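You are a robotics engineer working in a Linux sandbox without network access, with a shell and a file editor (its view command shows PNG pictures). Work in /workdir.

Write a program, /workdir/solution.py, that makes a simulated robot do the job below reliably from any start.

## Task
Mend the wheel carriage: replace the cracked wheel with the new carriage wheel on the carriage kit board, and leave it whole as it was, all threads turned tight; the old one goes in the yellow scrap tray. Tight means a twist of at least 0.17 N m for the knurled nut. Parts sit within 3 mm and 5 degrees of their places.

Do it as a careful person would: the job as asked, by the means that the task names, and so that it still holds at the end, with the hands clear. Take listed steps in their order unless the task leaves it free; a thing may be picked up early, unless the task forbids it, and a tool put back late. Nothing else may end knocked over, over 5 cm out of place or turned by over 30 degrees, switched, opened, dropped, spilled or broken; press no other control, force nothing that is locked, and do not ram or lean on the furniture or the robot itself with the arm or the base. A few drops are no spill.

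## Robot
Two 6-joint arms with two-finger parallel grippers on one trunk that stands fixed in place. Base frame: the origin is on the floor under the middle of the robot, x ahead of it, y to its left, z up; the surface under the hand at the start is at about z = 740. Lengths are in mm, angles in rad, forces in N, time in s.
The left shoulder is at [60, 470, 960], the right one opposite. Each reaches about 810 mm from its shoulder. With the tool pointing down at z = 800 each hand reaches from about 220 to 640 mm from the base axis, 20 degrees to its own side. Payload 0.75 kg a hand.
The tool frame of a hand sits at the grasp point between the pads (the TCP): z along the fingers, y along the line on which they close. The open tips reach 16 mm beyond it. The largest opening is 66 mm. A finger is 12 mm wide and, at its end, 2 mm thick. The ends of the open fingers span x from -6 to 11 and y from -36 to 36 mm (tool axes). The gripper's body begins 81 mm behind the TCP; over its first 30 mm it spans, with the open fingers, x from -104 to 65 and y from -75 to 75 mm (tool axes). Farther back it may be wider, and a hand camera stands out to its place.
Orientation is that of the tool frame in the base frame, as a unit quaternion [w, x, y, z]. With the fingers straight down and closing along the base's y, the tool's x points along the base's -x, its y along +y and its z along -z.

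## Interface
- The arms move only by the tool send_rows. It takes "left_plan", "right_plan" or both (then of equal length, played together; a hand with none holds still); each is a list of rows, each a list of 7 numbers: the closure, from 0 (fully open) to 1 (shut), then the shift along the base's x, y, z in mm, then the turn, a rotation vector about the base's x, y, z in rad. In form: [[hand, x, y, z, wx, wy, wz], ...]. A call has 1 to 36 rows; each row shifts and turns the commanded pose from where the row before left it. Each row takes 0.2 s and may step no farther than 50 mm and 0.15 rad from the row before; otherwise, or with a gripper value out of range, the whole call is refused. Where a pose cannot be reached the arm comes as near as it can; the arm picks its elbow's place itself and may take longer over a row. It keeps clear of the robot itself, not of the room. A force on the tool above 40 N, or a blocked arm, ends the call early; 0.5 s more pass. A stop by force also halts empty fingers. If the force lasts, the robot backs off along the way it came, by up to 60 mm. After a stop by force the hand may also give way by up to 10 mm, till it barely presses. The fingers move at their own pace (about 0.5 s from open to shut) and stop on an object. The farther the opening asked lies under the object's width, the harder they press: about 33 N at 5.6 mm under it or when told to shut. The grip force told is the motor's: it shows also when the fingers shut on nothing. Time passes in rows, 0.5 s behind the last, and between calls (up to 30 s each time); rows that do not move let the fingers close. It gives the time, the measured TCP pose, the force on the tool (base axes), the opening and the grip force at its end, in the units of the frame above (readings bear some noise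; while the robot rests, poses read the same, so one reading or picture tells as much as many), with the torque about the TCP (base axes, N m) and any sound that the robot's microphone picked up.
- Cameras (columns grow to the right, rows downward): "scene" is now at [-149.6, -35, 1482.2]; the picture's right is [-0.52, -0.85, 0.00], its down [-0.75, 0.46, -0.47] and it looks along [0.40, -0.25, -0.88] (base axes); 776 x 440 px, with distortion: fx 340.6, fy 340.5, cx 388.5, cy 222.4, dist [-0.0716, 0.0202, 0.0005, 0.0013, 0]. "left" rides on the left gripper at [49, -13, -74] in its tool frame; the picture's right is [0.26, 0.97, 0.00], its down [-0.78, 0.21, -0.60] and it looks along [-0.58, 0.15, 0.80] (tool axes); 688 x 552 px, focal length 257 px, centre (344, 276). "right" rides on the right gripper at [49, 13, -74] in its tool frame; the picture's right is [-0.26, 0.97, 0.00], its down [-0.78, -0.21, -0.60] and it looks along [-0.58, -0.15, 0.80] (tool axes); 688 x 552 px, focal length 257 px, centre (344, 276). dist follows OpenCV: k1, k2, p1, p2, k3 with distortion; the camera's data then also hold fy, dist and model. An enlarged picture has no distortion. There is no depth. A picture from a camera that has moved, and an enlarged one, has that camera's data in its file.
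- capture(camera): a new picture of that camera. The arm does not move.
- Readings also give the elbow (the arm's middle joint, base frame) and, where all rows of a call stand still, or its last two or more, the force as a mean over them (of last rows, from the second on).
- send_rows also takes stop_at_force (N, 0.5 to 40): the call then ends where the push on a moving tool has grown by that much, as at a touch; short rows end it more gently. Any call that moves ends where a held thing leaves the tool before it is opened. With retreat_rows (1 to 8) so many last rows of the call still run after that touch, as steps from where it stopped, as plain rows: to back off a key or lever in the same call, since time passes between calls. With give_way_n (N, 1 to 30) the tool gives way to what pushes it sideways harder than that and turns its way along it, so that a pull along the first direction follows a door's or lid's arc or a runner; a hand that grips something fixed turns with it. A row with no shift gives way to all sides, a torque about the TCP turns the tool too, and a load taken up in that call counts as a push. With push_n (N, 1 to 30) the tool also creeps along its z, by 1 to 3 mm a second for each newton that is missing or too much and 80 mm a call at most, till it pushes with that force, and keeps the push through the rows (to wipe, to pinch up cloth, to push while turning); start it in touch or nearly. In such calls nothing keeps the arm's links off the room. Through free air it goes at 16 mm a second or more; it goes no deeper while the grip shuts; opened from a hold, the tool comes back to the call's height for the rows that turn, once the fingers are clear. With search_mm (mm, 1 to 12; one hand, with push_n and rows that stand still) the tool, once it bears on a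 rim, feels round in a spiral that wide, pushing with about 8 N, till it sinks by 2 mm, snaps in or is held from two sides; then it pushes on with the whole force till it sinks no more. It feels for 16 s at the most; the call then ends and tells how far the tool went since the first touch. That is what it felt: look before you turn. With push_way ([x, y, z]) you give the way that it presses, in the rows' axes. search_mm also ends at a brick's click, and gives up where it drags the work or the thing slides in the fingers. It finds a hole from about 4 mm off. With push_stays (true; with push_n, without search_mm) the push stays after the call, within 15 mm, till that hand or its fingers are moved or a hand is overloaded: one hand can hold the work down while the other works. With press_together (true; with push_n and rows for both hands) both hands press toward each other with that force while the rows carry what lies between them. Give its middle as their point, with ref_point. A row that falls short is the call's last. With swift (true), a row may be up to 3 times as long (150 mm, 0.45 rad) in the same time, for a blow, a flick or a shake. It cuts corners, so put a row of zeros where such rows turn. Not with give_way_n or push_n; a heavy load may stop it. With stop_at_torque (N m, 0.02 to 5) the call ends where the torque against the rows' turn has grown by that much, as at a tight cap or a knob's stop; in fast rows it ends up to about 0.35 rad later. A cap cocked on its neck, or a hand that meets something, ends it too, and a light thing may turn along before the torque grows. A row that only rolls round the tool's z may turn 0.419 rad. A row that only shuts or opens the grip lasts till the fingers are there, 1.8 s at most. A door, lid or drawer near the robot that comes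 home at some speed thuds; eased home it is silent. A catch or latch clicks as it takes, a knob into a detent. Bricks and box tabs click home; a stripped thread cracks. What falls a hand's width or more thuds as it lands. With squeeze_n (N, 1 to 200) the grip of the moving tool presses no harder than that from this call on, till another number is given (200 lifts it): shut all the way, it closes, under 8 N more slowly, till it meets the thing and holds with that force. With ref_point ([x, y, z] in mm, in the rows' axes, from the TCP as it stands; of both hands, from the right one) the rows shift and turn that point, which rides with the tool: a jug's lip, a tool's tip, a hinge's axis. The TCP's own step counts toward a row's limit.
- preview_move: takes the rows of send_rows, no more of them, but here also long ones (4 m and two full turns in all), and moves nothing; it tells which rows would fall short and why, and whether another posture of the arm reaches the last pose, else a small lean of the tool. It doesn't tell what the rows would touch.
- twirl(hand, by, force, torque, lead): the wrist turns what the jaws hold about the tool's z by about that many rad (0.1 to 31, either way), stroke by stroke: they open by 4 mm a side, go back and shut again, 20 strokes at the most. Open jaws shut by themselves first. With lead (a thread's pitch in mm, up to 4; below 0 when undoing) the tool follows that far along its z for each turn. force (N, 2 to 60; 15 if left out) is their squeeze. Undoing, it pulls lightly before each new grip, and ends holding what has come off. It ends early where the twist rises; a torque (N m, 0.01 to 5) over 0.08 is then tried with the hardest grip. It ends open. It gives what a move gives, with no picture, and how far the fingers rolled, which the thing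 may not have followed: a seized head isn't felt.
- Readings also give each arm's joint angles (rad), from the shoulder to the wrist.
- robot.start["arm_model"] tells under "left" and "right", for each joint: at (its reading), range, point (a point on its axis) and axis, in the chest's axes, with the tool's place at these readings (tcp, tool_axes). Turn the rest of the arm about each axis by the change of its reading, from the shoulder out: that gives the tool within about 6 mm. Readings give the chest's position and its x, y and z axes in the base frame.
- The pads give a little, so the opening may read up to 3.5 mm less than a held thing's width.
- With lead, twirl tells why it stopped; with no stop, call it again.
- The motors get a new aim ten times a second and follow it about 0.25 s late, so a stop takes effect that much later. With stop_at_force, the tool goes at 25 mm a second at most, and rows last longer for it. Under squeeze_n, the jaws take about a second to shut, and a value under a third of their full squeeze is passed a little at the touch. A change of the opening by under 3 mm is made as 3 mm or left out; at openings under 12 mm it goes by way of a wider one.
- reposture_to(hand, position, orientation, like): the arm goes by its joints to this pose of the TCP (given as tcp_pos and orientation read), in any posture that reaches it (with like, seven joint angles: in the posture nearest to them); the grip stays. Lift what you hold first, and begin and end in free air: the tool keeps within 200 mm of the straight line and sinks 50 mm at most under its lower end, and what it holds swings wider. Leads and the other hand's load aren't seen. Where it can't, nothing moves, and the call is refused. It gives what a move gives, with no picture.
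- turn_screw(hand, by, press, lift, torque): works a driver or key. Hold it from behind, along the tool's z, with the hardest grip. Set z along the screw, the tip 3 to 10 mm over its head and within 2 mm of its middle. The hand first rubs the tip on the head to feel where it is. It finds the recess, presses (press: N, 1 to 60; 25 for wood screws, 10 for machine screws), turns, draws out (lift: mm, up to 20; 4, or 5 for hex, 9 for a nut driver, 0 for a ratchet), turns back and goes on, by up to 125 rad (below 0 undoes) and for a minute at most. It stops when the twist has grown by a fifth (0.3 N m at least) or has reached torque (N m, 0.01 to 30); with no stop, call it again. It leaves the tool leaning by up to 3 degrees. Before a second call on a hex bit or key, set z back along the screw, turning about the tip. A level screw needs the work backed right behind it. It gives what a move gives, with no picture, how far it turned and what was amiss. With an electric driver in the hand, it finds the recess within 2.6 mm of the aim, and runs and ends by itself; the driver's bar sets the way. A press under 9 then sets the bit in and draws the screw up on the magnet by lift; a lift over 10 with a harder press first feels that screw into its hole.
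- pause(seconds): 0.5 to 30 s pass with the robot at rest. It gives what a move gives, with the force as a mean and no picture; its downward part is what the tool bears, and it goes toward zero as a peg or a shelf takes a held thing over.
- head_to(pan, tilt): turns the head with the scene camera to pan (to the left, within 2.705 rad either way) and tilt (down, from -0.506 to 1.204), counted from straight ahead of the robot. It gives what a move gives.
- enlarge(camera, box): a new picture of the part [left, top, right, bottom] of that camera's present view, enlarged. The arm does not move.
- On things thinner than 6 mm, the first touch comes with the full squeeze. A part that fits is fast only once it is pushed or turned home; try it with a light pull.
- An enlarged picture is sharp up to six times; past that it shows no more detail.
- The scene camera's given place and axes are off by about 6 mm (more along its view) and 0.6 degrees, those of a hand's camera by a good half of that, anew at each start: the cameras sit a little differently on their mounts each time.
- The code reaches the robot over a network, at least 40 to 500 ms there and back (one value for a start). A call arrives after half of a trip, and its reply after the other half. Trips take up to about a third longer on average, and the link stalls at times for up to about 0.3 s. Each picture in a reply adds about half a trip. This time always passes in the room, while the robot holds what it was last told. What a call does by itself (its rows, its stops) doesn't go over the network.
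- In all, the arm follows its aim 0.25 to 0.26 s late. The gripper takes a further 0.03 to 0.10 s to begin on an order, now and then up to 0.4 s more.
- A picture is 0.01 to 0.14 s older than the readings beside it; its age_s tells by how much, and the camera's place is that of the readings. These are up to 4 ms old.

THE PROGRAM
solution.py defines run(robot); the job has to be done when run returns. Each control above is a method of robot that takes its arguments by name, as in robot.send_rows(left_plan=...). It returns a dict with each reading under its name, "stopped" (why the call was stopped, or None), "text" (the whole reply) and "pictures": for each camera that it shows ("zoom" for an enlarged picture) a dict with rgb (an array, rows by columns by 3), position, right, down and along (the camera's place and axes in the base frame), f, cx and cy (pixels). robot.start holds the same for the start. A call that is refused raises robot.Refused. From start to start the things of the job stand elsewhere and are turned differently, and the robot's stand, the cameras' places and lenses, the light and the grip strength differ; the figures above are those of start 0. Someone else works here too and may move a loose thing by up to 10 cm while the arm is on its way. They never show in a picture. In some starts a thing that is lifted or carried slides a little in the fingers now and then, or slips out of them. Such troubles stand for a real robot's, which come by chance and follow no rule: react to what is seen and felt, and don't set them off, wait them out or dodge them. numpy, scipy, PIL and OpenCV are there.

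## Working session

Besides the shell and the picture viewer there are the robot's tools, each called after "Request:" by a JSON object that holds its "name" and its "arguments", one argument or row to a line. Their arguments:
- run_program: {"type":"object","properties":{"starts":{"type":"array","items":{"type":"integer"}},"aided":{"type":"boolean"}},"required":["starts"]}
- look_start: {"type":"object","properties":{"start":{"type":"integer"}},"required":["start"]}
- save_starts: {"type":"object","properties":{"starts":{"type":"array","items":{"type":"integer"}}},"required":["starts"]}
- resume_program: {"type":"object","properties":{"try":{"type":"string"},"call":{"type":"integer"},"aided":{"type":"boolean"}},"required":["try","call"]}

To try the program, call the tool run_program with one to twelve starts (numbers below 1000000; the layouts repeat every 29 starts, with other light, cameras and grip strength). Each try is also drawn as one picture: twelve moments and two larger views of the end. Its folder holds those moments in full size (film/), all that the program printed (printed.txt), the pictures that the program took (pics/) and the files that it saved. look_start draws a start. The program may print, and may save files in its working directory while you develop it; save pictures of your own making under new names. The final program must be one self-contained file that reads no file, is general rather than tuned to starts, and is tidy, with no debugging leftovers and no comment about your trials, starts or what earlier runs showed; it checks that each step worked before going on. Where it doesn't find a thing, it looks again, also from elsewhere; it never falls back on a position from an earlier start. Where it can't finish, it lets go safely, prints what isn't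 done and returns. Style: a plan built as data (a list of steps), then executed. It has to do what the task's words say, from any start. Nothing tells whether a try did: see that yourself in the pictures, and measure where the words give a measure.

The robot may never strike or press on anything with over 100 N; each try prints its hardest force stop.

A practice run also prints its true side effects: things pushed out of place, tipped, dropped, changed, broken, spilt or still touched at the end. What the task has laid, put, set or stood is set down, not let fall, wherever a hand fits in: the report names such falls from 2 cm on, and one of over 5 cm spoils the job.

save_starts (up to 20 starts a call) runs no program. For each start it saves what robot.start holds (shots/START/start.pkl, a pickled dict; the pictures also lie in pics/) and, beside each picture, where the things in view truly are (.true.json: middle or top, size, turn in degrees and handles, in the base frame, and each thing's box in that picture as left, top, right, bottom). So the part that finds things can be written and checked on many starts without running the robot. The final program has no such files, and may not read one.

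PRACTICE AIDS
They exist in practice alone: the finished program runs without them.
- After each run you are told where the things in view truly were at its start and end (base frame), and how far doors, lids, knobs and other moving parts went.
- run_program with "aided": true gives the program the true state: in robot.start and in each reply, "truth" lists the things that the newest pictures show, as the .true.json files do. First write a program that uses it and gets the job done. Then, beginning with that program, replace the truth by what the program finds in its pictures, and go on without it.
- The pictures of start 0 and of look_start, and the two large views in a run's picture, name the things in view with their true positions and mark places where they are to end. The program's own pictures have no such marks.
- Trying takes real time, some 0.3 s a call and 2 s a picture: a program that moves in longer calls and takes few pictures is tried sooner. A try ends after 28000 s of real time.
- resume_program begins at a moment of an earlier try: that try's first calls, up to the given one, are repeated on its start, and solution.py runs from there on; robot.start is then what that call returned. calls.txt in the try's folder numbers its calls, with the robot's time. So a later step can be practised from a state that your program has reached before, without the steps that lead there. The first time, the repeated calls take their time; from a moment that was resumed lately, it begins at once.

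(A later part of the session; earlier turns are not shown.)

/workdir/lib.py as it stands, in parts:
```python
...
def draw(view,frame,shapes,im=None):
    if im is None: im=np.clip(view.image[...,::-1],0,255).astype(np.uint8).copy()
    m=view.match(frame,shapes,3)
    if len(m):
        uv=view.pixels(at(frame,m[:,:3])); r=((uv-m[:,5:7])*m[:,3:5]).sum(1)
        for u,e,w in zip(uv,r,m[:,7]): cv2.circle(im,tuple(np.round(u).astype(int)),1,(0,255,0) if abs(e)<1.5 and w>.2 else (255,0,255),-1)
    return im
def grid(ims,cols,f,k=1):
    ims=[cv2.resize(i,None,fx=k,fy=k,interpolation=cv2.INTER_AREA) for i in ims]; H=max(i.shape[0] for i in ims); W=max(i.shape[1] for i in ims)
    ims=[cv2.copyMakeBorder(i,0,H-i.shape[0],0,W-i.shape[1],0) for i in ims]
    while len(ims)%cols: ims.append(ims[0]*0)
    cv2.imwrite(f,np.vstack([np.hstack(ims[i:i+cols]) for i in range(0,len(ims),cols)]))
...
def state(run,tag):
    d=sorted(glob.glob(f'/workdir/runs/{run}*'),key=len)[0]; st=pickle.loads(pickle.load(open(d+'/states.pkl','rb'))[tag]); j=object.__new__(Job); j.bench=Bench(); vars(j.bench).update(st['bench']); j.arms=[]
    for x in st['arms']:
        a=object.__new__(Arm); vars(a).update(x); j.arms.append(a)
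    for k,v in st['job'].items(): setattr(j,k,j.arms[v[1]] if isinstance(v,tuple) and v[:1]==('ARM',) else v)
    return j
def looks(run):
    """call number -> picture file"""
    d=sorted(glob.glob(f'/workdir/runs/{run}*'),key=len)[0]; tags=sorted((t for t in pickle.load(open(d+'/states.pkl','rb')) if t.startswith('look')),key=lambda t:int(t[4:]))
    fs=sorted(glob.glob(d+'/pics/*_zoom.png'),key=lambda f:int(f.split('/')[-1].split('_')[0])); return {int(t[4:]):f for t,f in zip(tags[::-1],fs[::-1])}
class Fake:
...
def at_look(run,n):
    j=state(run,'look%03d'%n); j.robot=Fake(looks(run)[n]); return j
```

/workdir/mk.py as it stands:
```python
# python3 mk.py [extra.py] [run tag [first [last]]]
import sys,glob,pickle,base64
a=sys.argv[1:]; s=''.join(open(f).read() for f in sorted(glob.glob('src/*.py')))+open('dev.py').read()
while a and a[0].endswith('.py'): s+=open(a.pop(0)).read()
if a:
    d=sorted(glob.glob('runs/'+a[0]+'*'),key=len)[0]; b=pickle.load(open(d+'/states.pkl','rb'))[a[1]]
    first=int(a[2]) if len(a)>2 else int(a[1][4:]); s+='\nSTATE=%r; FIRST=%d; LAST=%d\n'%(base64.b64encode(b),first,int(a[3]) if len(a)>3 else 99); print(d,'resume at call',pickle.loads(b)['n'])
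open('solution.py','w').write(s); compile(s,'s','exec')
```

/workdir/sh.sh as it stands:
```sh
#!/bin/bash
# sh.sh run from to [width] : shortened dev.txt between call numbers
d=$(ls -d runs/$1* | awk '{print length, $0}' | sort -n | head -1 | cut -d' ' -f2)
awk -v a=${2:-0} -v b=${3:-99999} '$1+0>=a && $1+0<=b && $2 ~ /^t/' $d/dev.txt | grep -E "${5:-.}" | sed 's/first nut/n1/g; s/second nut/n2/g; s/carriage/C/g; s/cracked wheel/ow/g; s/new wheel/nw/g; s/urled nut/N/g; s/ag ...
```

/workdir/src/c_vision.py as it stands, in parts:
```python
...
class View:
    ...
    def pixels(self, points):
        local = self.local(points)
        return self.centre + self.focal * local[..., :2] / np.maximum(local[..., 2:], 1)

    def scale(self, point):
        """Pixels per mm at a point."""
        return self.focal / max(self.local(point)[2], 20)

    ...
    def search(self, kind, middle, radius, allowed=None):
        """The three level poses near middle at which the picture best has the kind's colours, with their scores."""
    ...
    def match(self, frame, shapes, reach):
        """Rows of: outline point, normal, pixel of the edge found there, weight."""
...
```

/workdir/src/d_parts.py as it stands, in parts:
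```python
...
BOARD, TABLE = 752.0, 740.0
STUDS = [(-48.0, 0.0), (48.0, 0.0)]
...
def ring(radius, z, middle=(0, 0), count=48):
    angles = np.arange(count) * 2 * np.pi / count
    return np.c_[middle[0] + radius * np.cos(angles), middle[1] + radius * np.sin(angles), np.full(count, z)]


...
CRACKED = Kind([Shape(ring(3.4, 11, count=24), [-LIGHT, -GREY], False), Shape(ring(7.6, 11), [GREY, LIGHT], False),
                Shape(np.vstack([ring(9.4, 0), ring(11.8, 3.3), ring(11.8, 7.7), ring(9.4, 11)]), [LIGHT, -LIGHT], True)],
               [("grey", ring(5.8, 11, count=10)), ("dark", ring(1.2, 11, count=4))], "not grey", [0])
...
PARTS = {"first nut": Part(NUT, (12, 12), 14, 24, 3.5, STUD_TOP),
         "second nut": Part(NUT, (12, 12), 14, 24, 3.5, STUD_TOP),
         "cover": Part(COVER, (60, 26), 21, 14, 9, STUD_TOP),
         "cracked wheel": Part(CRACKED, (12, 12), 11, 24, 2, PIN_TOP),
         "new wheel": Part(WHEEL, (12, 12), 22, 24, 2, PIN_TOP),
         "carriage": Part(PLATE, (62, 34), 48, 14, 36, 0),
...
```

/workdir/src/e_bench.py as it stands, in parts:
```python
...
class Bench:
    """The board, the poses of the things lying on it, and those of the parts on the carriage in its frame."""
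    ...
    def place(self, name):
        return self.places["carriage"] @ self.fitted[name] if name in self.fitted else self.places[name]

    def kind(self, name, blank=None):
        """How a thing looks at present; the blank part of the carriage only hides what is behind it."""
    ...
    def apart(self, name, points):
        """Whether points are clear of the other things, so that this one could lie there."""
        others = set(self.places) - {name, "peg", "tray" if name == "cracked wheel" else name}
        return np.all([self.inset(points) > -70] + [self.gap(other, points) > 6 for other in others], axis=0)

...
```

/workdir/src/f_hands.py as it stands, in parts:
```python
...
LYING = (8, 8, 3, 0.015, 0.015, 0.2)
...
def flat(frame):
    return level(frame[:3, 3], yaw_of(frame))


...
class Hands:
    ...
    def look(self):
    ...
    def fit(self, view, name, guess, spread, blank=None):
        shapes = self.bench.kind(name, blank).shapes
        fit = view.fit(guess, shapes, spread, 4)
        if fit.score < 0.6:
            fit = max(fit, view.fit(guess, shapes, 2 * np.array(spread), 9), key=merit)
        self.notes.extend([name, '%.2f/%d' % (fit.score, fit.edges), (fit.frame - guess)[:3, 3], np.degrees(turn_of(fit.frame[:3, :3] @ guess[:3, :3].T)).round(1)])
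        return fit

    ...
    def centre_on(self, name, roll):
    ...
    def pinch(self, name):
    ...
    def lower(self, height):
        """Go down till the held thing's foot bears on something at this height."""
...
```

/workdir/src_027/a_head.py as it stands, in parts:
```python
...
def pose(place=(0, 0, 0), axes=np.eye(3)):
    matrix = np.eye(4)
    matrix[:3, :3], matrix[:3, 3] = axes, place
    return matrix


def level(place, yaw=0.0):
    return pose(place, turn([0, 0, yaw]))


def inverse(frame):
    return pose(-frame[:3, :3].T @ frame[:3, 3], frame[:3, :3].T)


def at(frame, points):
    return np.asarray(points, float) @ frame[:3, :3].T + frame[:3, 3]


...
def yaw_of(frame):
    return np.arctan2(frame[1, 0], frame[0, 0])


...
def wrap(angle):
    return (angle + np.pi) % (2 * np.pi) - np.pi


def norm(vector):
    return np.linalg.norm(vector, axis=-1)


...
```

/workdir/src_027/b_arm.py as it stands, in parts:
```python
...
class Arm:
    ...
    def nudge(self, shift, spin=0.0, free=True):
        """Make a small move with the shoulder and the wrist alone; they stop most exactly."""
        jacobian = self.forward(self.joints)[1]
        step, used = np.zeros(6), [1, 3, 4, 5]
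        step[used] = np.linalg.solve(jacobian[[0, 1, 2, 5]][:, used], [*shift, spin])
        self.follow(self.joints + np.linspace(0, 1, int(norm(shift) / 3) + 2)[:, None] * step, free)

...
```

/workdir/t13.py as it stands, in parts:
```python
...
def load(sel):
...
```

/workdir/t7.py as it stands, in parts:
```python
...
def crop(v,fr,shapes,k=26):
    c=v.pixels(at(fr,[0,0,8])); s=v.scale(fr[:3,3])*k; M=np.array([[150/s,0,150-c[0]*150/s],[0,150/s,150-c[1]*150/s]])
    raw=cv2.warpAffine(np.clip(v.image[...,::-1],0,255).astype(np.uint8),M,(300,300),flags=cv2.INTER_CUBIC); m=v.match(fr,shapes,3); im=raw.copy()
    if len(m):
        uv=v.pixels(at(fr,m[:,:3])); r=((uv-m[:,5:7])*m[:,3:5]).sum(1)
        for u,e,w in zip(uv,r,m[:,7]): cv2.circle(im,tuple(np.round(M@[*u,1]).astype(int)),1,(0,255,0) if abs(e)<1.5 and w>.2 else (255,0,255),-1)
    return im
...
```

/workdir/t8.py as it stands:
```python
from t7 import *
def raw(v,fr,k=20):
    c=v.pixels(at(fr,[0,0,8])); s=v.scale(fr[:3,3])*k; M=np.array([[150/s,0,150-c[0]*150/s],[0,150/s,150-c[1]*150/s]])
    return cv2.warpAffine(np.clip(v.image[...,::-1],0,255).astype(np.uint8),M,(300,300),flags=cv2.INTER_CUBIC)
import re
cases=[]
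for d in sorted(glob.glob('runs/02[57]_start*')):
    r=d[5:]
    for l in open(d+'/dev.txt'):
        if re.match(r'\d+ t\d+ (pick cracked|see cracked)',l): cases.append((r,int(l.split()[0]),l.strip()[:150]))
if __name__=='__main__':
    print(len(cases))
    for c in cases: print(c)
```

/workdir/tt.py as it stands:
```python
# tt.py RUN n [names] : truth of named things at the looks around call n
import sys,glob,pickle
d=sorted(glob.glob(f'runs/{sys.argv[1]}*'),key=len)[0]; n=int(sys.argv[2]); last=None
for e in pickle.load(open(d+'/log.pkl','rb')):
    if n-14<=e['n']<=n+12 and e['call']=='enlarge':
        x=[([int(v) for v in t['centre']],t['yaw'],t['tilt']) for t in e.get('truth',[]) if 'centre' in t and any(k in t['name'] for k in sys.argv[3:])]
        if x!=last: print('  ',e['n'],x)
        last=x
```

```bash
cd /workdir && ./sh.sh 028_start12 408 425 170; python3 tt.py 028_start12 410 nut | cut -c1-200; python3 tt.py 028_start12 296 nut | cut -c1-200; python3 tt.py 028_start14 465 cover | cut -c1-200;  python3 tt.py 028_start15 319 cover plate | cut -c1-200; python3 tt.py 028_start19 228 tray cracked | cut -c1-200
```

```text
408 P[425, -97, 776] y-79.0 t0 N[416, -50, 792] y-1.0 t0 N[602, -59, 752] y83.0 t90
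409 pinch n1 22.9 [-1.03 0. 20.32]
411 TXT send_rows stopped in row 3 (right hand): the torque grew by the amount asked; the commanded pose is now the measured one
411 wrenched -2.78 [3.7 3.9 1.7] [-0.19 -0.01 -0.25] {'stop_at_torque': 0.2} True
413 === step 11 put the n2 back
418 pick n2 0.55 [0.02 0.34 0.31] 18 [523.37 -278.86 751.54] moved [23.6 -9.95 -1.48] yaw 0.3
418 TROUBLE the n2 is not where it was
422 spot tray [('0.93', [309.0, -263.0]), ('0.39', [285.0, -218.0]), ('0.39', [261.0, -287.0])]
422 spot C [('0.83', [411.0, -95.0]), ('0.21', [420.0, -155.0]), ('0.20', [402.0, -35.0])]
422 spot n2 [('0.59', [500.0, -267.0]), ('0.50', [500.0, -350.0]), ('0.47', [498.0, -312.0])]
424 pick n2 0.55 [0. 0.34 0.29] 18 [521.3 -279.92 751.36] moved [21.53 -11.01 -1.66] yaw 0.5
424 TROUBLE the n2 is not where it was
   399 [([416, -50, 792], -1.0, 0), ([602, -59, 752], 83.0, 90)]
   418 [([416, -49, 792], -1.0, 0), ([602, -59, 752], 83.0, 90)]
   282 [([353, -116, 759], -120.0, 0), ([602, -59, 752], 83.0, 90)]
   298 [([306, -47, 759], -118.0, 0), ([602, -59, 752], 83.0, 90)]
   452 [([344, 33, 762], -94.0, 0)]
   467 [([332, -26, 762], -94.0, 0)]
   305 [([416, 90, 776], -117.0, 0), ([416, 91, 816], -116.0, 0)]
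   307 [([416, 90, 776], -117.0, 0), ([415, 90, 814], -116.0, 1)]
   310 [([416, 90, 776], -117.0, 0), ([415, 92, 809], -116.0, 1)]
   312 [([416, 90, 776], -117.0, 0), ([415, 91, 808], -116.0, 1)]
   314 [([414, 92, 776], -116.0, 0), ([414, 92, 803], -116.0, 1)]
   319 [([415, 92, 776], -116.0, 0), ([414, 92, 793], -116.0, 2)]
   325 [([415, 92, 776], -116.0, 0), ([414, 92, 789], -116.0, 0)]
   214 [([396, -99, 772], -105.0, 0), ([476, -292, 765], -84.0, 0)]
   224 [([397, -98, 798], -105.0, 1), ([476, -292, 765], -84.0, 0)]
   227 [([452, -289, 818], -128.0, 1), ([476, -292, 765], -84.0, 0)]
   229 [([450, -290, 795], -128.0, 0), ([476, -292, 765], -84.0, 0)]
   231 [([390, -368, 795], -136.0, 1), ([476, -292, 765], -84.0, 0)]
   237 [([392, -368, 758], -137.0, 0), ([476, -292, 765], -84.0, 0)]
```

```bash
cd /workdir && python3 - <<'EOF'
import pickle
last=None
for e in pickle.load(open('runs/028_start12/log.pkl','rb')):
    if e['call']=='enlarge' and e['n']<300:
        x=[([int(v) for v in t['centre']],t['tilt']) for t in e.get('truth',[]) if 'centre' in t and 'nut' in t['name'] and t['centre'][2]<790]
        if x and x!=last: print(e['n'],x); last=x
EOF
./sh.sh 028_start12 150 290 130 'put|===|pinch|TXT|lowered'
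cat > ov2.py <<'EOF'
# ov2.py out scale name run:n ... : overlay of the best pick of a named thing
from lib import *
import sys
ims=[]
for a in sys.argv[3:]:
    r,n,name=a.split(':'); name=name.replace('_',' '); j=at_look(r,int(n)); j.robot.say=lambda*a:0; v=j.look(); k=j.bench.kind(name); p=j.bench.places[name]
    s,g=v.search(k,p[:3,3],105,lambda at:j.bench.apart(name,at))[0]
    f=max([v.fit(x,k.shapes,LYING,6) for x in(flat(p),g)],key=merit); im=draw(v,f.frame,k.shapes)
    for q,c in((g,(255,0,0)),(p,(0,0,255))): cv2.circle(im,tuple(v.pixels(at(q,[0,0,PARTS[name].height])).astype(int)),4,c,-1)
    ims.append(im); print(a,s,g[:3,3],f.score,f.frame[:3,3])
grid(ims,2,sys.argv[1],float(sys.argv[2]))
EOF
python3 ov2.py v/a.png 0.9 028_start19:227:tray 028_start19:244:cracked_wheel 028_start19:237:cracked_wheel 028_start12:418:second_nut
```

```text
106 [([353, -116, 759], 0)]
181 [([353, -116, 759], 0), ([441, -206, 759], 0)]
242 [([353, -116, 759], 0), ([602, -59, 752], 90)]
298 [([306, -47, 759], 0), ([602, -59, 752], 90)]
156 pinch n2 23.0 [0.81 0. 19.04]
165 pinch n2 22.9 [0.73 0. 18.27]
178 put n2 [2.34 2.21 0.96] [-1.6 -1.8 -0.1]
181 === step 4 take off the cover
190 pinch cover 13.3 [-0.72 0. 24.2]
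198 put cover [1.73 0.05 0.78] [-2.1 -3.8 0.5]
201 === step 5 single out the ow
204 === step 6 put the ow in the scrap tray
213 pinch ow 22.5 [-0.74 0. 17.98]
223 put ow [0.13 -0.36 0.83] [-3.2 -1.1 0.9]
228 === step 7 fit the nw
240 pinch nw 22.5 [-0.01 0. 17.07]
258 lowered [0.39 -19.61 15.98] [-1.6 0.2 -0.2]
262 === step 8 put the cover back
271 pinch cover 13.3 [-0.14 0. 23.61]
289 lowered [0.49 -0.73 26.45] [2. 1.5 -1.1]
028_start19:227:tray 0.5034188032150269 [ 468.52 -299.38  752.  ] 0.31382978723404253 [ 454.86 -294.21  752.66]
028_start19:244:cracked_wheel 0.8789146542549133 [ 389.74 -370.68  750.62] 0.38636363636363635 [ 389.36 -369.77  750.85]
028_start19:237:cracked_wheel 0.8724043369293213 [ 391.63 -368.48  752.  ] 0.390625 [ 389.57 -369.12  751.11]
028_start12:418:second_nut 0.5539305806159973 [ 525.28 -279.41  753.02] 0.32727272727272727 [ 523.01 -278.87  752.9 ]
```

View /workdir/v/a.png

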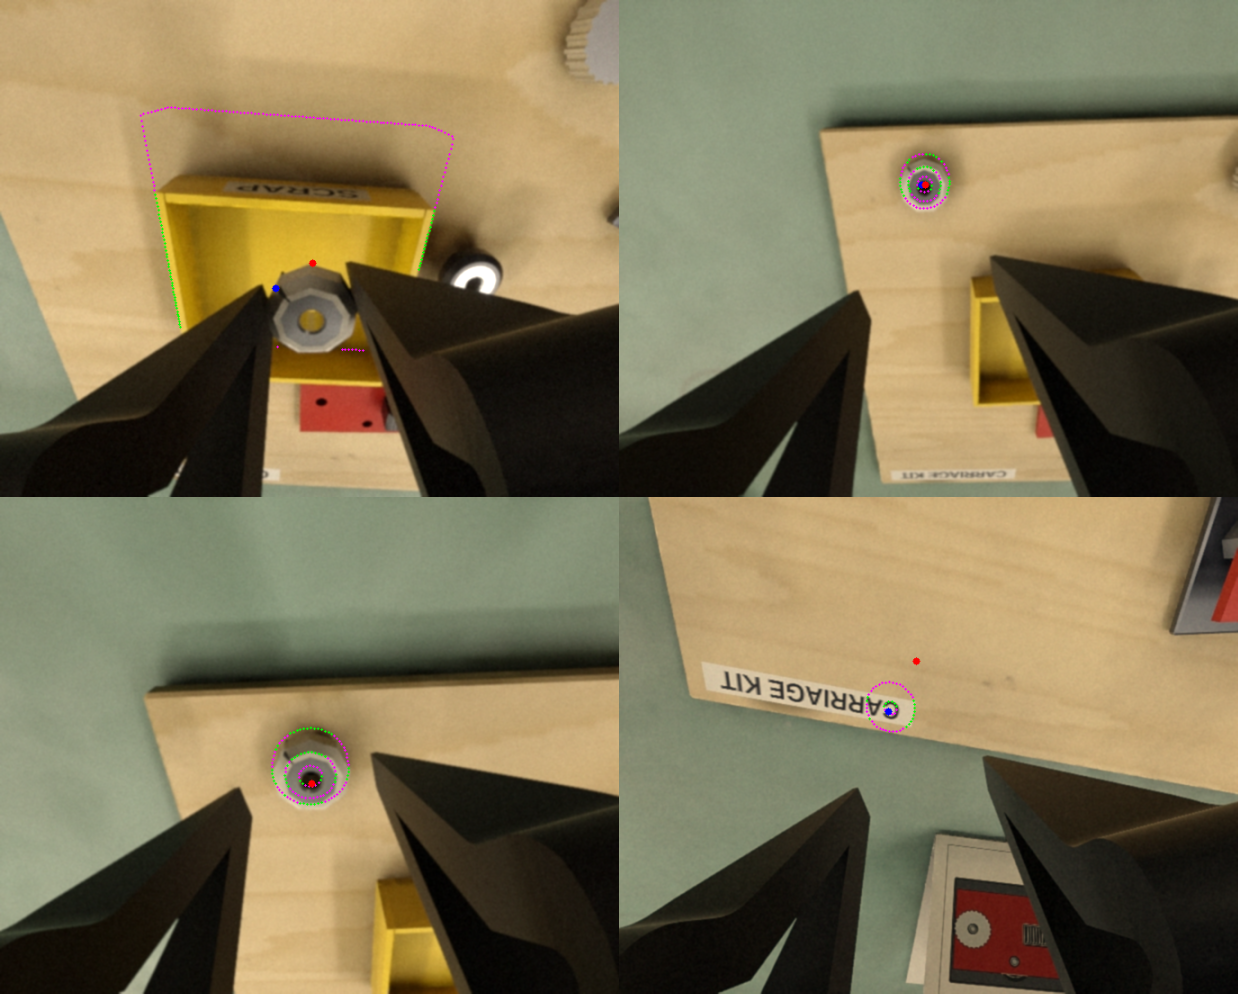

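```bash
cd /workdir && python3 - <<'EOF'
import pickle
for e in pickle.load(open('runs/028_start12/log.pkl','rb')):
    if 178<=e['n']<=243:
        if e['call']=='enlarge':
            print(e['n'],'   ',[(t['name'][-5:],[int(v) for v in t['centre']],t['tilt']) for t in e.get('truth',[]) if 'centre' in t and t['centre'][2]<790 and any(k in t['name'] for k in('nut','cover'))])
        elif 'right_tcp_pos' in e:
            snd=[l for l in e['text'].split('\n') if 'sound' in l.lower() or 'heard' in l.lower()]
            if e['n']>=223 or snd: print(e['n'],e['time_s'],e['right_tcp_pos'],e['right_finger_gap'],e['right_wrist_force'],snd)
EOF
./sh.sh 028_start12 228 243 150
```

```text
181     [('cover', [427, -95, 789], 0), ('d nut', [353, -116, 759], 0), ('d nut', [441, -206, 759], 0)]
184     [('cover', [427, -95, 789], 0), ('d nut', [353, -116, 759], 0), ('d nut', [441, -206, 759], 0)]
187     [('cover', [427, -95, 789], 0), ('d nut', [353, -116, 759], 0), ('d nut', [441, -206, 759], 0)]
189     [('cover', [427, -95, 789], 0), ('d nut', [353, -116, 759], 0), ('d nut', [441, -206, 759], 0)]
192     [('d nut', [353, -116, 759], 0), ('d nut', [441, -206, 759], 0)]
195     [('d nut', [353, -116, 759], 0), ('d nut', [441, -206, 759], 0)]
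201     [('cover', [327, -22, 762], 0), ('d nut', [353, -116, 759], 0), ('d nut', [441, -206, 759], 0)]
204     [('cover', [327, -22, 762], 0), ('d nut', [353, -116, 759], 0), ('d nut', [441, -206, 759], 0)]
206     [('cover', [327, -22, 762], 0), ('d nut', [353, -116, 759], 0), ('d nut', [441, -206, 759], 0)]
209     [('cover', [327, -22, 762], 0), ('d nut', [353, -116, 759], 0), ('d nut', [441, -206, 759], 0)]
212     [('cover', [327, -22, 762], 0), ('d nut', [353, -116, 759], 0), ('d nut', [441, -206, 759], 0)]
215     [('cover', [327, -22, 762], 0), ('d nut', [353, -116, 759], 0), ('d nut', [441, -206, 759], 0)]
218     [('cover', [327, -22, 762], 0), ('d nut', [353, -116, 759], 0), ('d nut', [441, -206, 759], 0)]
220     [('cover', [327, -22, 762], 0), ('d nut', [353, -116, 759], 0), ('d nut', [441, -206, 759], 0)]
223 416.6 [322.8, -282.1, 775.3] 22.5 [-3.2, -1.1, 0.9] []
224 417.5 [323.4, -281.1, 775.2] 35.5 [-1.8, -0.2, 0.2] []
225 420.4 [322.8, -281.1, 795.9] 35.5 [0.1, 0.7, -0.4] []
226 422.1 [325.1, -279.7, 803.2] 35.5 [2.1, 1.7, 0.0] []
227 424.5 [339.4, -269.0, 877.8] 35.5 [0.2, 0.5, -1.8] []
228     [('cover', [327, -22, 762], 0), ('d nut', [353, -116, 759], 0), ('d nut', [441, -206, 759], 0)]
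229 427.2 [358.6, -178.1, 875.3] 35.5 [-2.0, -2.6, -0.6] []
230     [('cover', [327, -22, 762], 0), ('d nut', [353, -116, 759], 0), ('d nut', [441, -206, 759], 0)]
231 431.9 [364.3, -194.8, 800.6] 35.5 [1.6, 0.8, -0.7] []
232 433.7 [361.3, -197.5, 798.4] 35.5 [-1.5, -1.2, -1.3] []
233 435.4 [364.3, -194.9, 800.7] 35.5 [2.4, 3.0, -0.6] []
234 437.1 [363.7, -196.8, 800.7] 35.5 [0.3, 0.6, -1.4] []
235     [('cover', [327, -22, 762], 0), ('d nut', [353, -116, 759], 0), ('d nut', [441, -206, 759], 0)]
236 439.6 [362.9, -195.8, 778.9] 35.5 [-0.7, -0.3, 0.2] []
237 441.3 [363.8, -195.6, 778.8] 35.5 [-0.5, -1.3, 0.2] []
238     [('cover', [327, -22, 762], 0), ('d nut', [353, -116, 759], 0), ('d nut', [441, -206, 759], 0)]
239 443.4 [364.8, -196.3, 777.7] 35.5 [1.9, 1.5, -0.6] []
240 444.5 [364.3, -196.3, 777.7] 22.5 [1.8, 3.0, 2.0] []
241 448.3 [363.5, -196.9, 807.8] 22.5 [1.1, 1.3, -1.0] []
242     [('cover', [327, -22, 762], 0), ('d nut', [353, -116, 759], 0), ('d nut', [602, -59, 752], 90)]
243 450.5 [362.8, -197.6, 825.7] 22.5 [1.0, 1.3, 0.1] []
228 pick tray 0.47 [1. 1. 0.05 0.05 0.05 0.05] 215 [327.71 -277.53 752.09] moved [-1.96 -0.65 0.12] yaw 24.1
228 in tray 1.0 [-0.59 -0.29 0.12]
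228 === step 7 fit the nw
230 pick nw 0.88 [0.14 1. 1. 0.78] 75 [364.06 -196.95 761.15] moved [15.78 -10.54 1.15] yaw -0.4
230 roll -1.25
235 see nw 0.71/76 [-0.29 0.61 -1.3] [-0.1 -0. 0.2]
238 see nw 0.67/84 [-0.11 -0.47 0.31] [-0.2 -0. -0.7]
240 pinch nw 22.5 [-0.01 0. 17.07]
242 see nw 0.73/72 [0.17 -0.83 0.74] [-0.9 -0.2 -0.3]
```

```bash
cd /workdir && cat > e40.py <<'EOF'

def extra(job):
    r=job.robot
    def show(tag):
        t=r.capture(camera='scene').get('truth',[])
        print(tag,r.last['time_s'],[([int(v) for v in x['centre']],x['tilt']) for x in t if 'nut' in x['name']])
    name='new wheel'
    job.centre_on(name,-1.25); show('centred')
    job.pinch(name); show('pinched')
    for i in range(4):
        job.arm.nudge(np.array([0,0,7.5]),free=False); show('up')
EOF
python3 mk.py e40.py 028_start12 look238 0 0
```

```text
runs/028_start12 resume at call 237
```

Request:
{"name": "resume_program", "arguments": {
  "try": "028_start12",
  "call": 237,
  "aided": true
}}

```text
start 12: the program ran to its end; ended at 455 s after 13 calls; force stops 0; side effects: vc wheel is still touched; picture: runs/029_start12/film.png
truly, at the start (base frame, mm): carriage plate middle [462.0, -64.0, 776.0], turned -76.0 degrees; carriage wheel middle [362.0, -192.0, 766.0], turned -91.0 degrees; carriage cover middle [462.0, -64.0, 789.0], turned -76.0 degrees; knurled nut middle [450.0, -18.0, 792.0], turned -76.0 degrees; knurled nut middle [473.0, -111.0, 792.0], turned -76.0 degrees; cracked wheel middle [443.0, -69.0, 772.0], turned -76.0 degrees; yellow scrap tray top [328.0, -274.0, 756.0], turned 23.0 degrees; scrap tray middle [328.0, -274.0, 765.0], turned 23.0 degrees; carriage kit board middle [406.0, -53.0, 752.0], turned -91.0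 degrees; leaflet middle [706.0, -29.0, 873.0], turned -90.0 degrees; microfibre cloth middle [605.0, -609.0, 762.0], its own corners [[598.0, -583.0, 741.0], [566.0, -686.0, 741.0], [697.0, -632.0, 741.0], [665.0, -502.0, 741.0]], 21% lying open
truly, at the end (base frame, mm): carriage plate middle [426.0, -96.0, 776.0], turned -79.0 degrees; carriage wheel middle [440.0, -73.0, 772.0], turned -79.0 degrees; carriage wheel middle [362.0, -193.0, 793.0], turned -92.0 degrees; carriage cover middle [327.0, -22.0, 762.0], turned -79.0 degrees; knurled nut middle [353.0, -116.0, 759.0], turned -120.0 degrees; knurled nut middle [441.0, -206.0, 759.0], turned -118.0 degrees; cracked wheel middle [323.0, -278.0, 761.0], turned -89.0 degrees; yellow scrap tray top [328.0, -273.0, 756.0], turned 23.0 degrees; scrap tray middle [328.0, -273.0, 765.0], turned 23.0 degrees; carriage kit board middle [406.0, -53.0, 752.0], turned -91.0 degrees; leaflet middle [706.0, -29.0, 873.0], turned -90.0 degrees
centred 443.4 [([353, -116, 759], 0), ([441, -206, 759], 0)]
pinched 444.8 [([353, -116, 759], 0), ([441, -206, 759], 0)]
up 447.2 [([353, -116, 759], 0), ([441, -206, 759], 0)]
up 449.6 [([353, -116, 759], 0), ([441, -206, 759], 0)]
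up 452.1 [([353, -116, 759], 0), ([441, -206, 759], 0)]
up 454.5 [([353, -116, 759], 0), ([441, -206, 759], 0)]
```

```bash
cd /workdir && python3 - <<'EOF'
import pickle,numpy as np
L={e['n']:e for e in pickle.load(open('runs/028_start12/log.pkl','rb'))}
calls=[(L[n]['call'],L[n]['args']) for n in range(238,243)]
print(np.round(calls[3][1]['right_plan'],3)); print(L[241]['text'][-500:])
open('solution.py','w').write('''CALLS=%r
def run(robot):
    for c,a in CALLS:
        r=getattr(robot,c)(**a)
        print(c,r.get('time_s'),[([int(v) for v in x['centre']],x['tilt']) for x in r.get('truth',[]) if 'nut' in x['name']])
'''%calls)
EOF
```

```text
[[ 1.000e+00  1.318e+00  1.135e+00  2.893e+00  6.000e-03 -4.000e-03
   2.000e-03]
 [ 1.000e+00  2.200e-01  1.990e-01  4.159e+00  2.000e-03 -2.000e-03
  -0.000e+00]
 [ 1.000e+00 -8.700e-02 -8.100e-02  2.860e+00  0.000e+00 -0.000e+00
  -0.000e+00]
 [ 1.000e+00 -1.020e-01 -9.400e-02  2.858e+00  0.000e+00 -0.000e+00
  -0.000e+00]
 [ 1.000e+00 -1.160e-01 -1.070e-01  2.856e+00  0.000e+00 -0.000e+00
  -0.000e+00]
 [ 1.000e+00 -1.310e-01 -1.200e-01  2.854e+00  0.000e+00 -0.000e+00
  -0.000e+00]
 [ 1.000e+00 -1.450e-01 -1.330e-01  2.852e+00  0.000e+00 -0.000e+00
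  -0.000e+00]
 [ 1.000e+00 -1.600e-01 -1.460e-01  2.850e+00  0.000e+00 -0.000e+00
  -0.000e+00]
 [ 1.000e+00 -1.740e-01 -1.600e-01  2.848e+00  0.000e+00 -0.000e+00
  -0.000e+00]
 [ 1.000e+00 -1.890e-01 -1.730e-01  2.845e+00  0.000e+00 -0.000e+00
  -0.000e+00]
 [ 1.000e+00 -2.040e-01 -1.860e-01  2.843e+00  0.000e+00 -0.000e+00
  -0.000e+00]
 [ 1.000e+00 -2.180e-01 -1.990e-01  2.840e+00  0.000e+00 -0.000e+00
  -0.000e+00]
 [ 1.000e+00  0.000e+00  0.000e+00  0.000e+00  0.000e+00 -0.000e+00
   0.000e+00]
 [ 1.000e+00  0.000e+00  0.000e+00  0.000e+00  0.000e+00 -0.000e+00
   0.000e+00]
 [ 1.000e+00 -7.450e-01 -6.790e-01 -4.300e+00 -5.000e-03  6.000e-03
   0.000e+00]]
_tcp_pos: [363.5, -196.9, 807.8]
right_orientation: [0.008, 0.828, -0.561, 0.001]
right_wrist_force: [1.1, 1.3, -1.0]
right_torque: [0.03, -0.01, -0.01]
right_finger_gap: 22.5
right_grip_force: 32.7
right_joint angles: [0.737, 0.452, 0.0, 1.833, -0.009, 0.873, -1.208]
right_elbow: [197.2, -346.1, 1203.9]
right joints allow a turn about the tool's z of: [4.189, -1.745]
chest position: [0.2, -0.1, 960.3]
chest axes: [[1.0, 0.0, 0.0], [0.0, 1.0, 0.0], [0.0, 0.0, 1.0]]
head pan, tilt: [-0.082, 0.93]
```

Request:
{"name": "resume_program", "arguments": {
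  "try": "028_start12",
  "call": 237,
  "aided": true
}}

```text
start 12: the program ran to its end; ended at 449 s after 5 calls; force stops 0; side effects: vc wheel is still touched; picture: runs/030_start12/film.png
truly, at the start (base frame, mm): carriage plate middle [462.0, -64.0, 776.0], turned -76.0 degrees; carriage wheel middle [362.0, -192.0, 766.0], turned -91.0 degrees; carriage cover middle [462.0, -64.0, 789.0], turned -76.0 degrees; knurled nut middle [450.0, -18.0, 792.0], turned -76.0 degrees; knurled nut middle [473.0, -111.0, 792.0], turned -76.0 degrees; cracked wheel middle [443.0, -69.0, 772.0], turned -76.0 degrees; yellow scrap tray top [328.0, -274.0, 756.0], turned 23.0 degrees; scrap tray middle [328.0, -274.0, 765.0], turned 23.0 degrees; carriage kit board middle [406.0, -53.0, 752.0], turned -91.0 degrees; leaflet middle [706.0, -29.0, 873.0], turned -90.0 degrees; microfibre cloth middle [605.0, -609.0, 762.0], its own corners [[598.0, -583.0, 741.0], [566.0, -686.0, 741.0], [697.0, -632.0, 741.0], [665.0, -502.0, 741.0]], 21% lying open
truly, at the end (base frame, mm): carriage plate middle [426.0, -96.0, 776.0], turned -79.0 degrees; carriage wheel middle [440.0, -73.0, 772.0], turned -79.0 degrees; carriage wheel middle [447.0, -112.0, 772.0], turned -79.0 degrees; carriage wheel middle [361.0, -193.0, 797.0], turned -92.0 degrees; carriage cover middle [327.0, -22.0, 762.0], turned -79.0 degrees; knurled nut middle [353.0, -116.0, 759.0], turned -120.0 degrees; knurled nut middle [441.0, -206.0, 759.0], turned -118.0 degrees; cracked wheel middle [323.0, -278.0, 761.0], turned -89.0 degrees; yellow scrap tray top [328.0, -273.0, 756.0], turned 23.0 degrees; scrap tray middle [328.0, -273.0, 765.0], turned 23.0 degrees;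 carriage kit board middle [406.0, -53.0, 752.0], turned -91.0 degrees; leaflet middle [706.0, -29.0, 873.0], turned -90.0 degrees
enlarge None [([353, -116, 759], 0), ([441, -206, 759], 0)]
send_rows 443.3 [([353, -116, 759], 0), ([441, -206, 759], 0)]
send_rows 444.5 [([353, -116, 759], 0), ([441, -206, 759], 0)]
send_rows 448.2 [([353, -116, 759], 0), ([441, -206, 759], 0)]
enlarge None [([353, -116, 759], 0), ([441, -206, 759], 0)]
```

```bash
cd /workdir && python3 - <<'EOF'
from lib import *
L=looks('028_start12'); grid([cv2.imread(L[n]) for n in (238,242,422,399)],2,'v/a.png',0.9)
EOF
```

```text
(no output)
```

View /workdir/v/a.png

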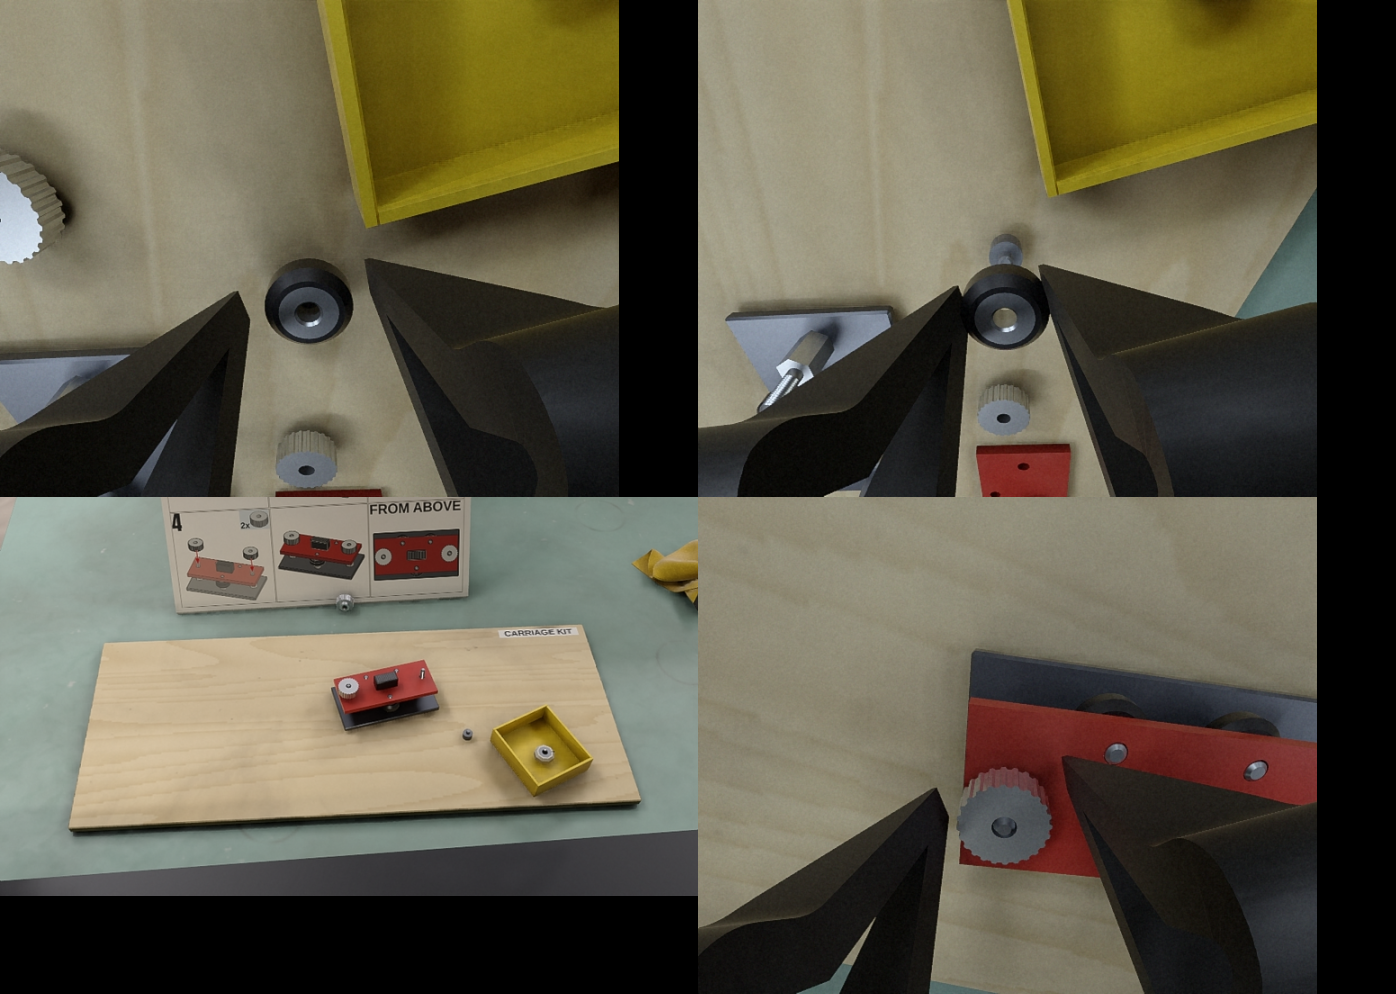

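```bash
cd /workdir && cat > mv.py <<'EOF'
# mv.py RUN.. : resting things that moved while not held
import sys,glob,pickle,numpy as np
for d in sorted(sum((glob.glob(f'runs/{r}_start*') for r in sys.argv[1:]),[])):
    log=pickle.load(open(d+'/log.pkl','rb')); seen={}; tcp=[]; t=0
    for e in log:
        if 'left_tcp_pos' in e:
            t=e['time_s']; tcp+=[(e['n'],np.array(e[s+'_tcp_pos']),e[s+'_grip_force']) for s in('left','right')]
        if e['call']!='enlarge': continue
        T=[x for x in e.get('truth',[]) if 'centre' in x and any(k in x['name'] for k in('nut','cover','wheel','plate','scrap tray')) and 'yellow' not in x['name']]
        for x in T:
            c=np.array(x['centre']); old=seen.setdefault(x['name'],[])
            if c[2]>(768 if 'plate' not in x['name'] else 778): continue
            near=[o for o in old if np.linalg.norm(o[1]-c)<8]
            if not near:
                held=any(n>=e['n']-7 and g>15 and np.linalg.norm((p-c)[:2])<30 for n,p,g in tcp[-30:])
                first=not old and ('nut' not in x['name'] and 'cover' not in x['name'] and 'cracked' not in x['name'])
                if not held and not first: print(d[5:],e['n'],'t%d'%t,x['name'],c.astype(int),x['tilt'],'from',[o[1].astype(int).tolist() for o in old[-2:]],'hand',min((p for n,p,g in tcp[-2:]),key=lambda p:p[2]).astype(int))
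                old.append((e['n'],c))
EOF
python3 mv.py 025 027 028 | cut -c1-200
```

```text
025_start13 502 t897 carriage plate [403 115 776] 0 from [[473, 60, 776], [412, 113, 776]] hand [373 147 803]
025_start16 294 t494 knurled nut [ 505 -151  759] 0 from [[421, -115, 759], [298, -239, 759]] hand [ 421 -114  793]
025_start16 420 t688 carriage plate [ 326 -130  776] 0 from [[335, -125, 776]] hand [323 -80 800]
025_start17 191 t338 knurled nut [ 359 -161  759] 0 from [[475, -79, 759], [364, -169, 759]] hand [247 400 996]
025_start17 416 t688 carriage plate [378 -68 776] 0 from [[407, -53, 776], [385, -73, 777]] hand [386 -21 808]
027_start2 411 t744 carriage plate [321 -45 776] 0 from [[373, 9, 776], [330, -46, 776]] hand [340   1 802]
027_start2 425 t771 knurled nut [ 370 -121  759] 0 from [[297, -157, 759], [405, -91, 767]] hand [ 297 -154  795]
027_start3 133 t229 carriage plate [386  72 776] 0 from [[426, 53, 776], [397, 86, 777]] hand [407  23 810]
027_start3 149 t255 carriage plate [384  61 776] 0 from [[397, 86, 777], [386, 72, 776]] hand [407  17 814]
027_start3 291 t481 carriage wheel [300  18 758] 0 from [[343, -40, 766], [343, -39, 758]] hand [341 -37 795]
027_start3 579 t925 carriage plate [375  66 776] 0 from [[386, 72, 776], [384, 61, 776]] hand [390  25 802]
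027_start4 299 t580 carriage wheel [407 -24 758] 0 from [[423, -231, 766], [351, -32, 758]] hand [348 -31 792]
027_start5 489 t810 knurled nut [392 204 759] 0 from [[360, 115, 759], [458, 207, 768]] hand [360 118 794]
027_start7 171 t297 carriage plate [433 -97 776] 0 from [[465, -54, 776], [437, -90, 776]] hand [ 452 -133  810]
027_start8 380 t687 carriage plate [368 -68 776] 0 from [[373, -61, 776]] hand [338 -20 802]
027_start9 459 t753 carriage plate [408  95 776] 0 from [[442, 41, 776], [415, 88, 776]] hand [415 140 808]
028_start11 492 t905 carriage plate [384  86 776] 0 from [[391, 81, 776]] hand [415  51 809]
028_start12 242 t448 knurled nut [602 -59 752] 90 from [[353, -116, 759], [441, -206, 759]] hand [ 363 -196  807]
028_start12 298 t533 knurled nut [306 -47 759] 0 from [[441, -206, 759], [602, -59, 752]] hand [ 354 -122  795]
028_start14 467 t867 carriage cover [332 -26 762] 0 from [[343, 33, 762]] hand [345  26 796]
028_start18 162 t315 carriage plate [440  89 776] 0 from [[463, 75, 776], [438, 97, 776]] hand [424  47 811]
028_start19 392 t745 carriage plate [ 410 -102  776] 0 from [[465, -57, 776], [418, -105, 776]] hand [428 -54 811]
028_start19 429 t820 carriage plate [404 -93 776] 0 from [[418, -105, 776], [410, -102, 776]] hand [427 -47 808]
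028_start20 468 t785 carriage plate [357  61 776] 0 from [[412, 6, 776], [365, 63, 777]] hand [339 104 806]
```

```bash
cd /workdir && cat > t18.py <<'EOF'
from t7 import *
from t8 import raw
ims=[];ims2=[]
for n in (237,244,250,253,260):
    j=at_look('028_start19',n); j.robot.say=lambda*a:0; v=j.look(); p=j.bench.places['cracked wheel']
    if n in(244,250): p=v.search(CRACKED,p[:3,3],40)[0][1]
    f=v.fit(flat(p),CRACKED.shapes,LYING,4); print(n,f.score,f.frame[:3,3],p[:3,3],[round(v.fit(flat(p)@pose((dx,dy,0)),CRACKED.shapes,LYING,4).score,2) for dx,dy in((2,0),(-2,0),(0,2),(0,-2))])
    ims.append(crop(v,f.frame,CRACKED.shapes,20)); ims2.append(raw(v,f.frame,20))
grid(ims+ims2,5,'v/a.png')
EOF
python3 t18.py
```

```text
237 0.3828125 [ 389.55 -369.14  751.14] [ 391.63 -368.48  752.  ] [np.float64(0.41), np.float64(0.31), np.float64(0.77), np.float64(0.41)]
244 0.9310344827586207 [ 391.41 -369.74  749.62] [ 389.74 -370.68  750.62] [np.float64(0.92), np.float64(0.39), np.float64(0.92), np.float64(0.33)]
250 0.9310344827586207 [ 391.06 -369.61  749.88] [ 389.74 -369.18  750.62] [np.float64(0.91), np.float64(0.78), np.float64(0.42), np.float64(0.4)]
253 0.40625 [ 390.44 -369.16  749.9 ] [ 390.56 -369.57  751.24] [np.float64(0.42), np.float64(0.42), np.float64(0.38), np.float64(0.43)]
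260 0.7755102040816326 [ 391.67 -368.77  751.99] [ 390.86 -369.17  748.93] [np.float64(0.77), np.float64(0.77), np.float64(0.76), np.float64(0.77)]
```

View /workdir/v/a.png

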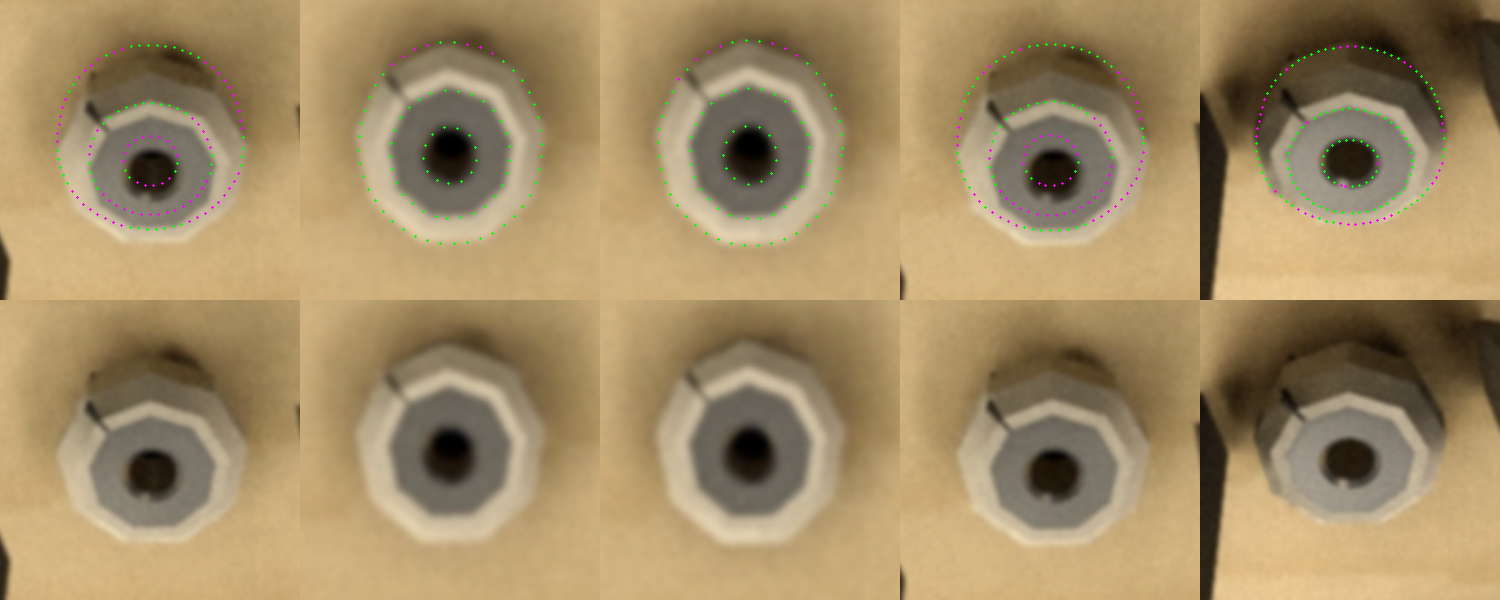

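```bash
cd /workdir && cat > t19.py <<'EOF'
# cache looks with the new wheel held over the open carriage
from lib import *
import re
out=[]
for d in sorted(glob.glob('runs/02[578]_start*')):
    r=d[5:]; log={e['n']:e for e in pickle.load(open(d+'/log.pkl','rb'))}; k=0; LK=looks(r); state_='wait'
    for l in open(d+'/dev.txt'):
        if 'pinch new' in l: k=0; state_='held'
        if 'pinch' in l and 'new' not in l: state_='wait'
        m=re.match(r'(\d+) t\d+ (pick carriage|see new wheel .* carriage)',l)
        if m and state_=='held' and k<4:
            n=int(m.group(1)); k+=1
            j=state(r,'look%03d'%n)
            if j.held!='new wheel': continue
            j.robot=Fake(LK[n]); j.robot.say=lambda*a:0; v=j.look()
            T=log[n]['truth']; P=[t for t in T if t['name']=='carriage plate']; W=[t for t in T if t['name']=='carriage wheel' and t['centre'][2]>776]
            if not P or not W: continue
            true=at(inverse(level([*P[0]['centre'][:2],BOARD],np.radians(P[0]['yaw']))),np.array(W[0]['centre'])-[0,0,5.5])
            if abs(wrap(np.radians(P[0]['yaw'])-yaw_of(j.bench.places['carriage'])))>2: true[:2]*=-1
            v.image=v.image.astype(np.float16)
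            out.append(dict(r=r,n=n,k=k,v=vars(v),bench=vars(j.bench),wheel=j.place('new wheel'),true=true))
pickle.dump(out,open('open.pkl','wb')); print(len(out))
EOF
python3 t19.py; cat > t20.py <<'EOF'
from t7 import *
from t8 import raw
D=pickle.load(open('open.pkl','rb'))
for d in D:
    v=object.__new__(View); vars(v).update(d['v']); v.image=v.image.astype(np.float32); d['v']=v; b=Bench(); vars(b).update(d['bench']); d['bench']=b
if __name__=='__main__':
    ims=[]; seen=set()
    for d in D:
        if d['k']==1 and d['r'] not in seen and len(seen)<12:
            seen.add(d['r']); v,b=d['v'],d['bench']; f=v.fit(flat(b.places['carriage']),b.kind('carriage').shapes,LYING,6).frame
            for loc,rr,z in(((0,-19),5,15),(STUDS[int(v.hidden[tuple(np.clip(v.pixels(at(f,[-48,0,48])).astype(int)[::-1],0,[551,687]))])],3,48)):
                c=f@pose((*loc,z-8)); im=raw(v,c,11); cc=v.pixels(at(c,[0,0,8])); s=v.scale(c[:3,3])*11
                for p in v.pixels(at(f,ring(rr,z,loc,16))): cv2.circle(im,tuple(((p-cc)*150/s+150).astype(int)),2,(0,255,0),-1)
                ims.append(im)
    grid(ims,8,'v/a.png',0.62)
EOF
python3 t20.py
```

```text
93
```

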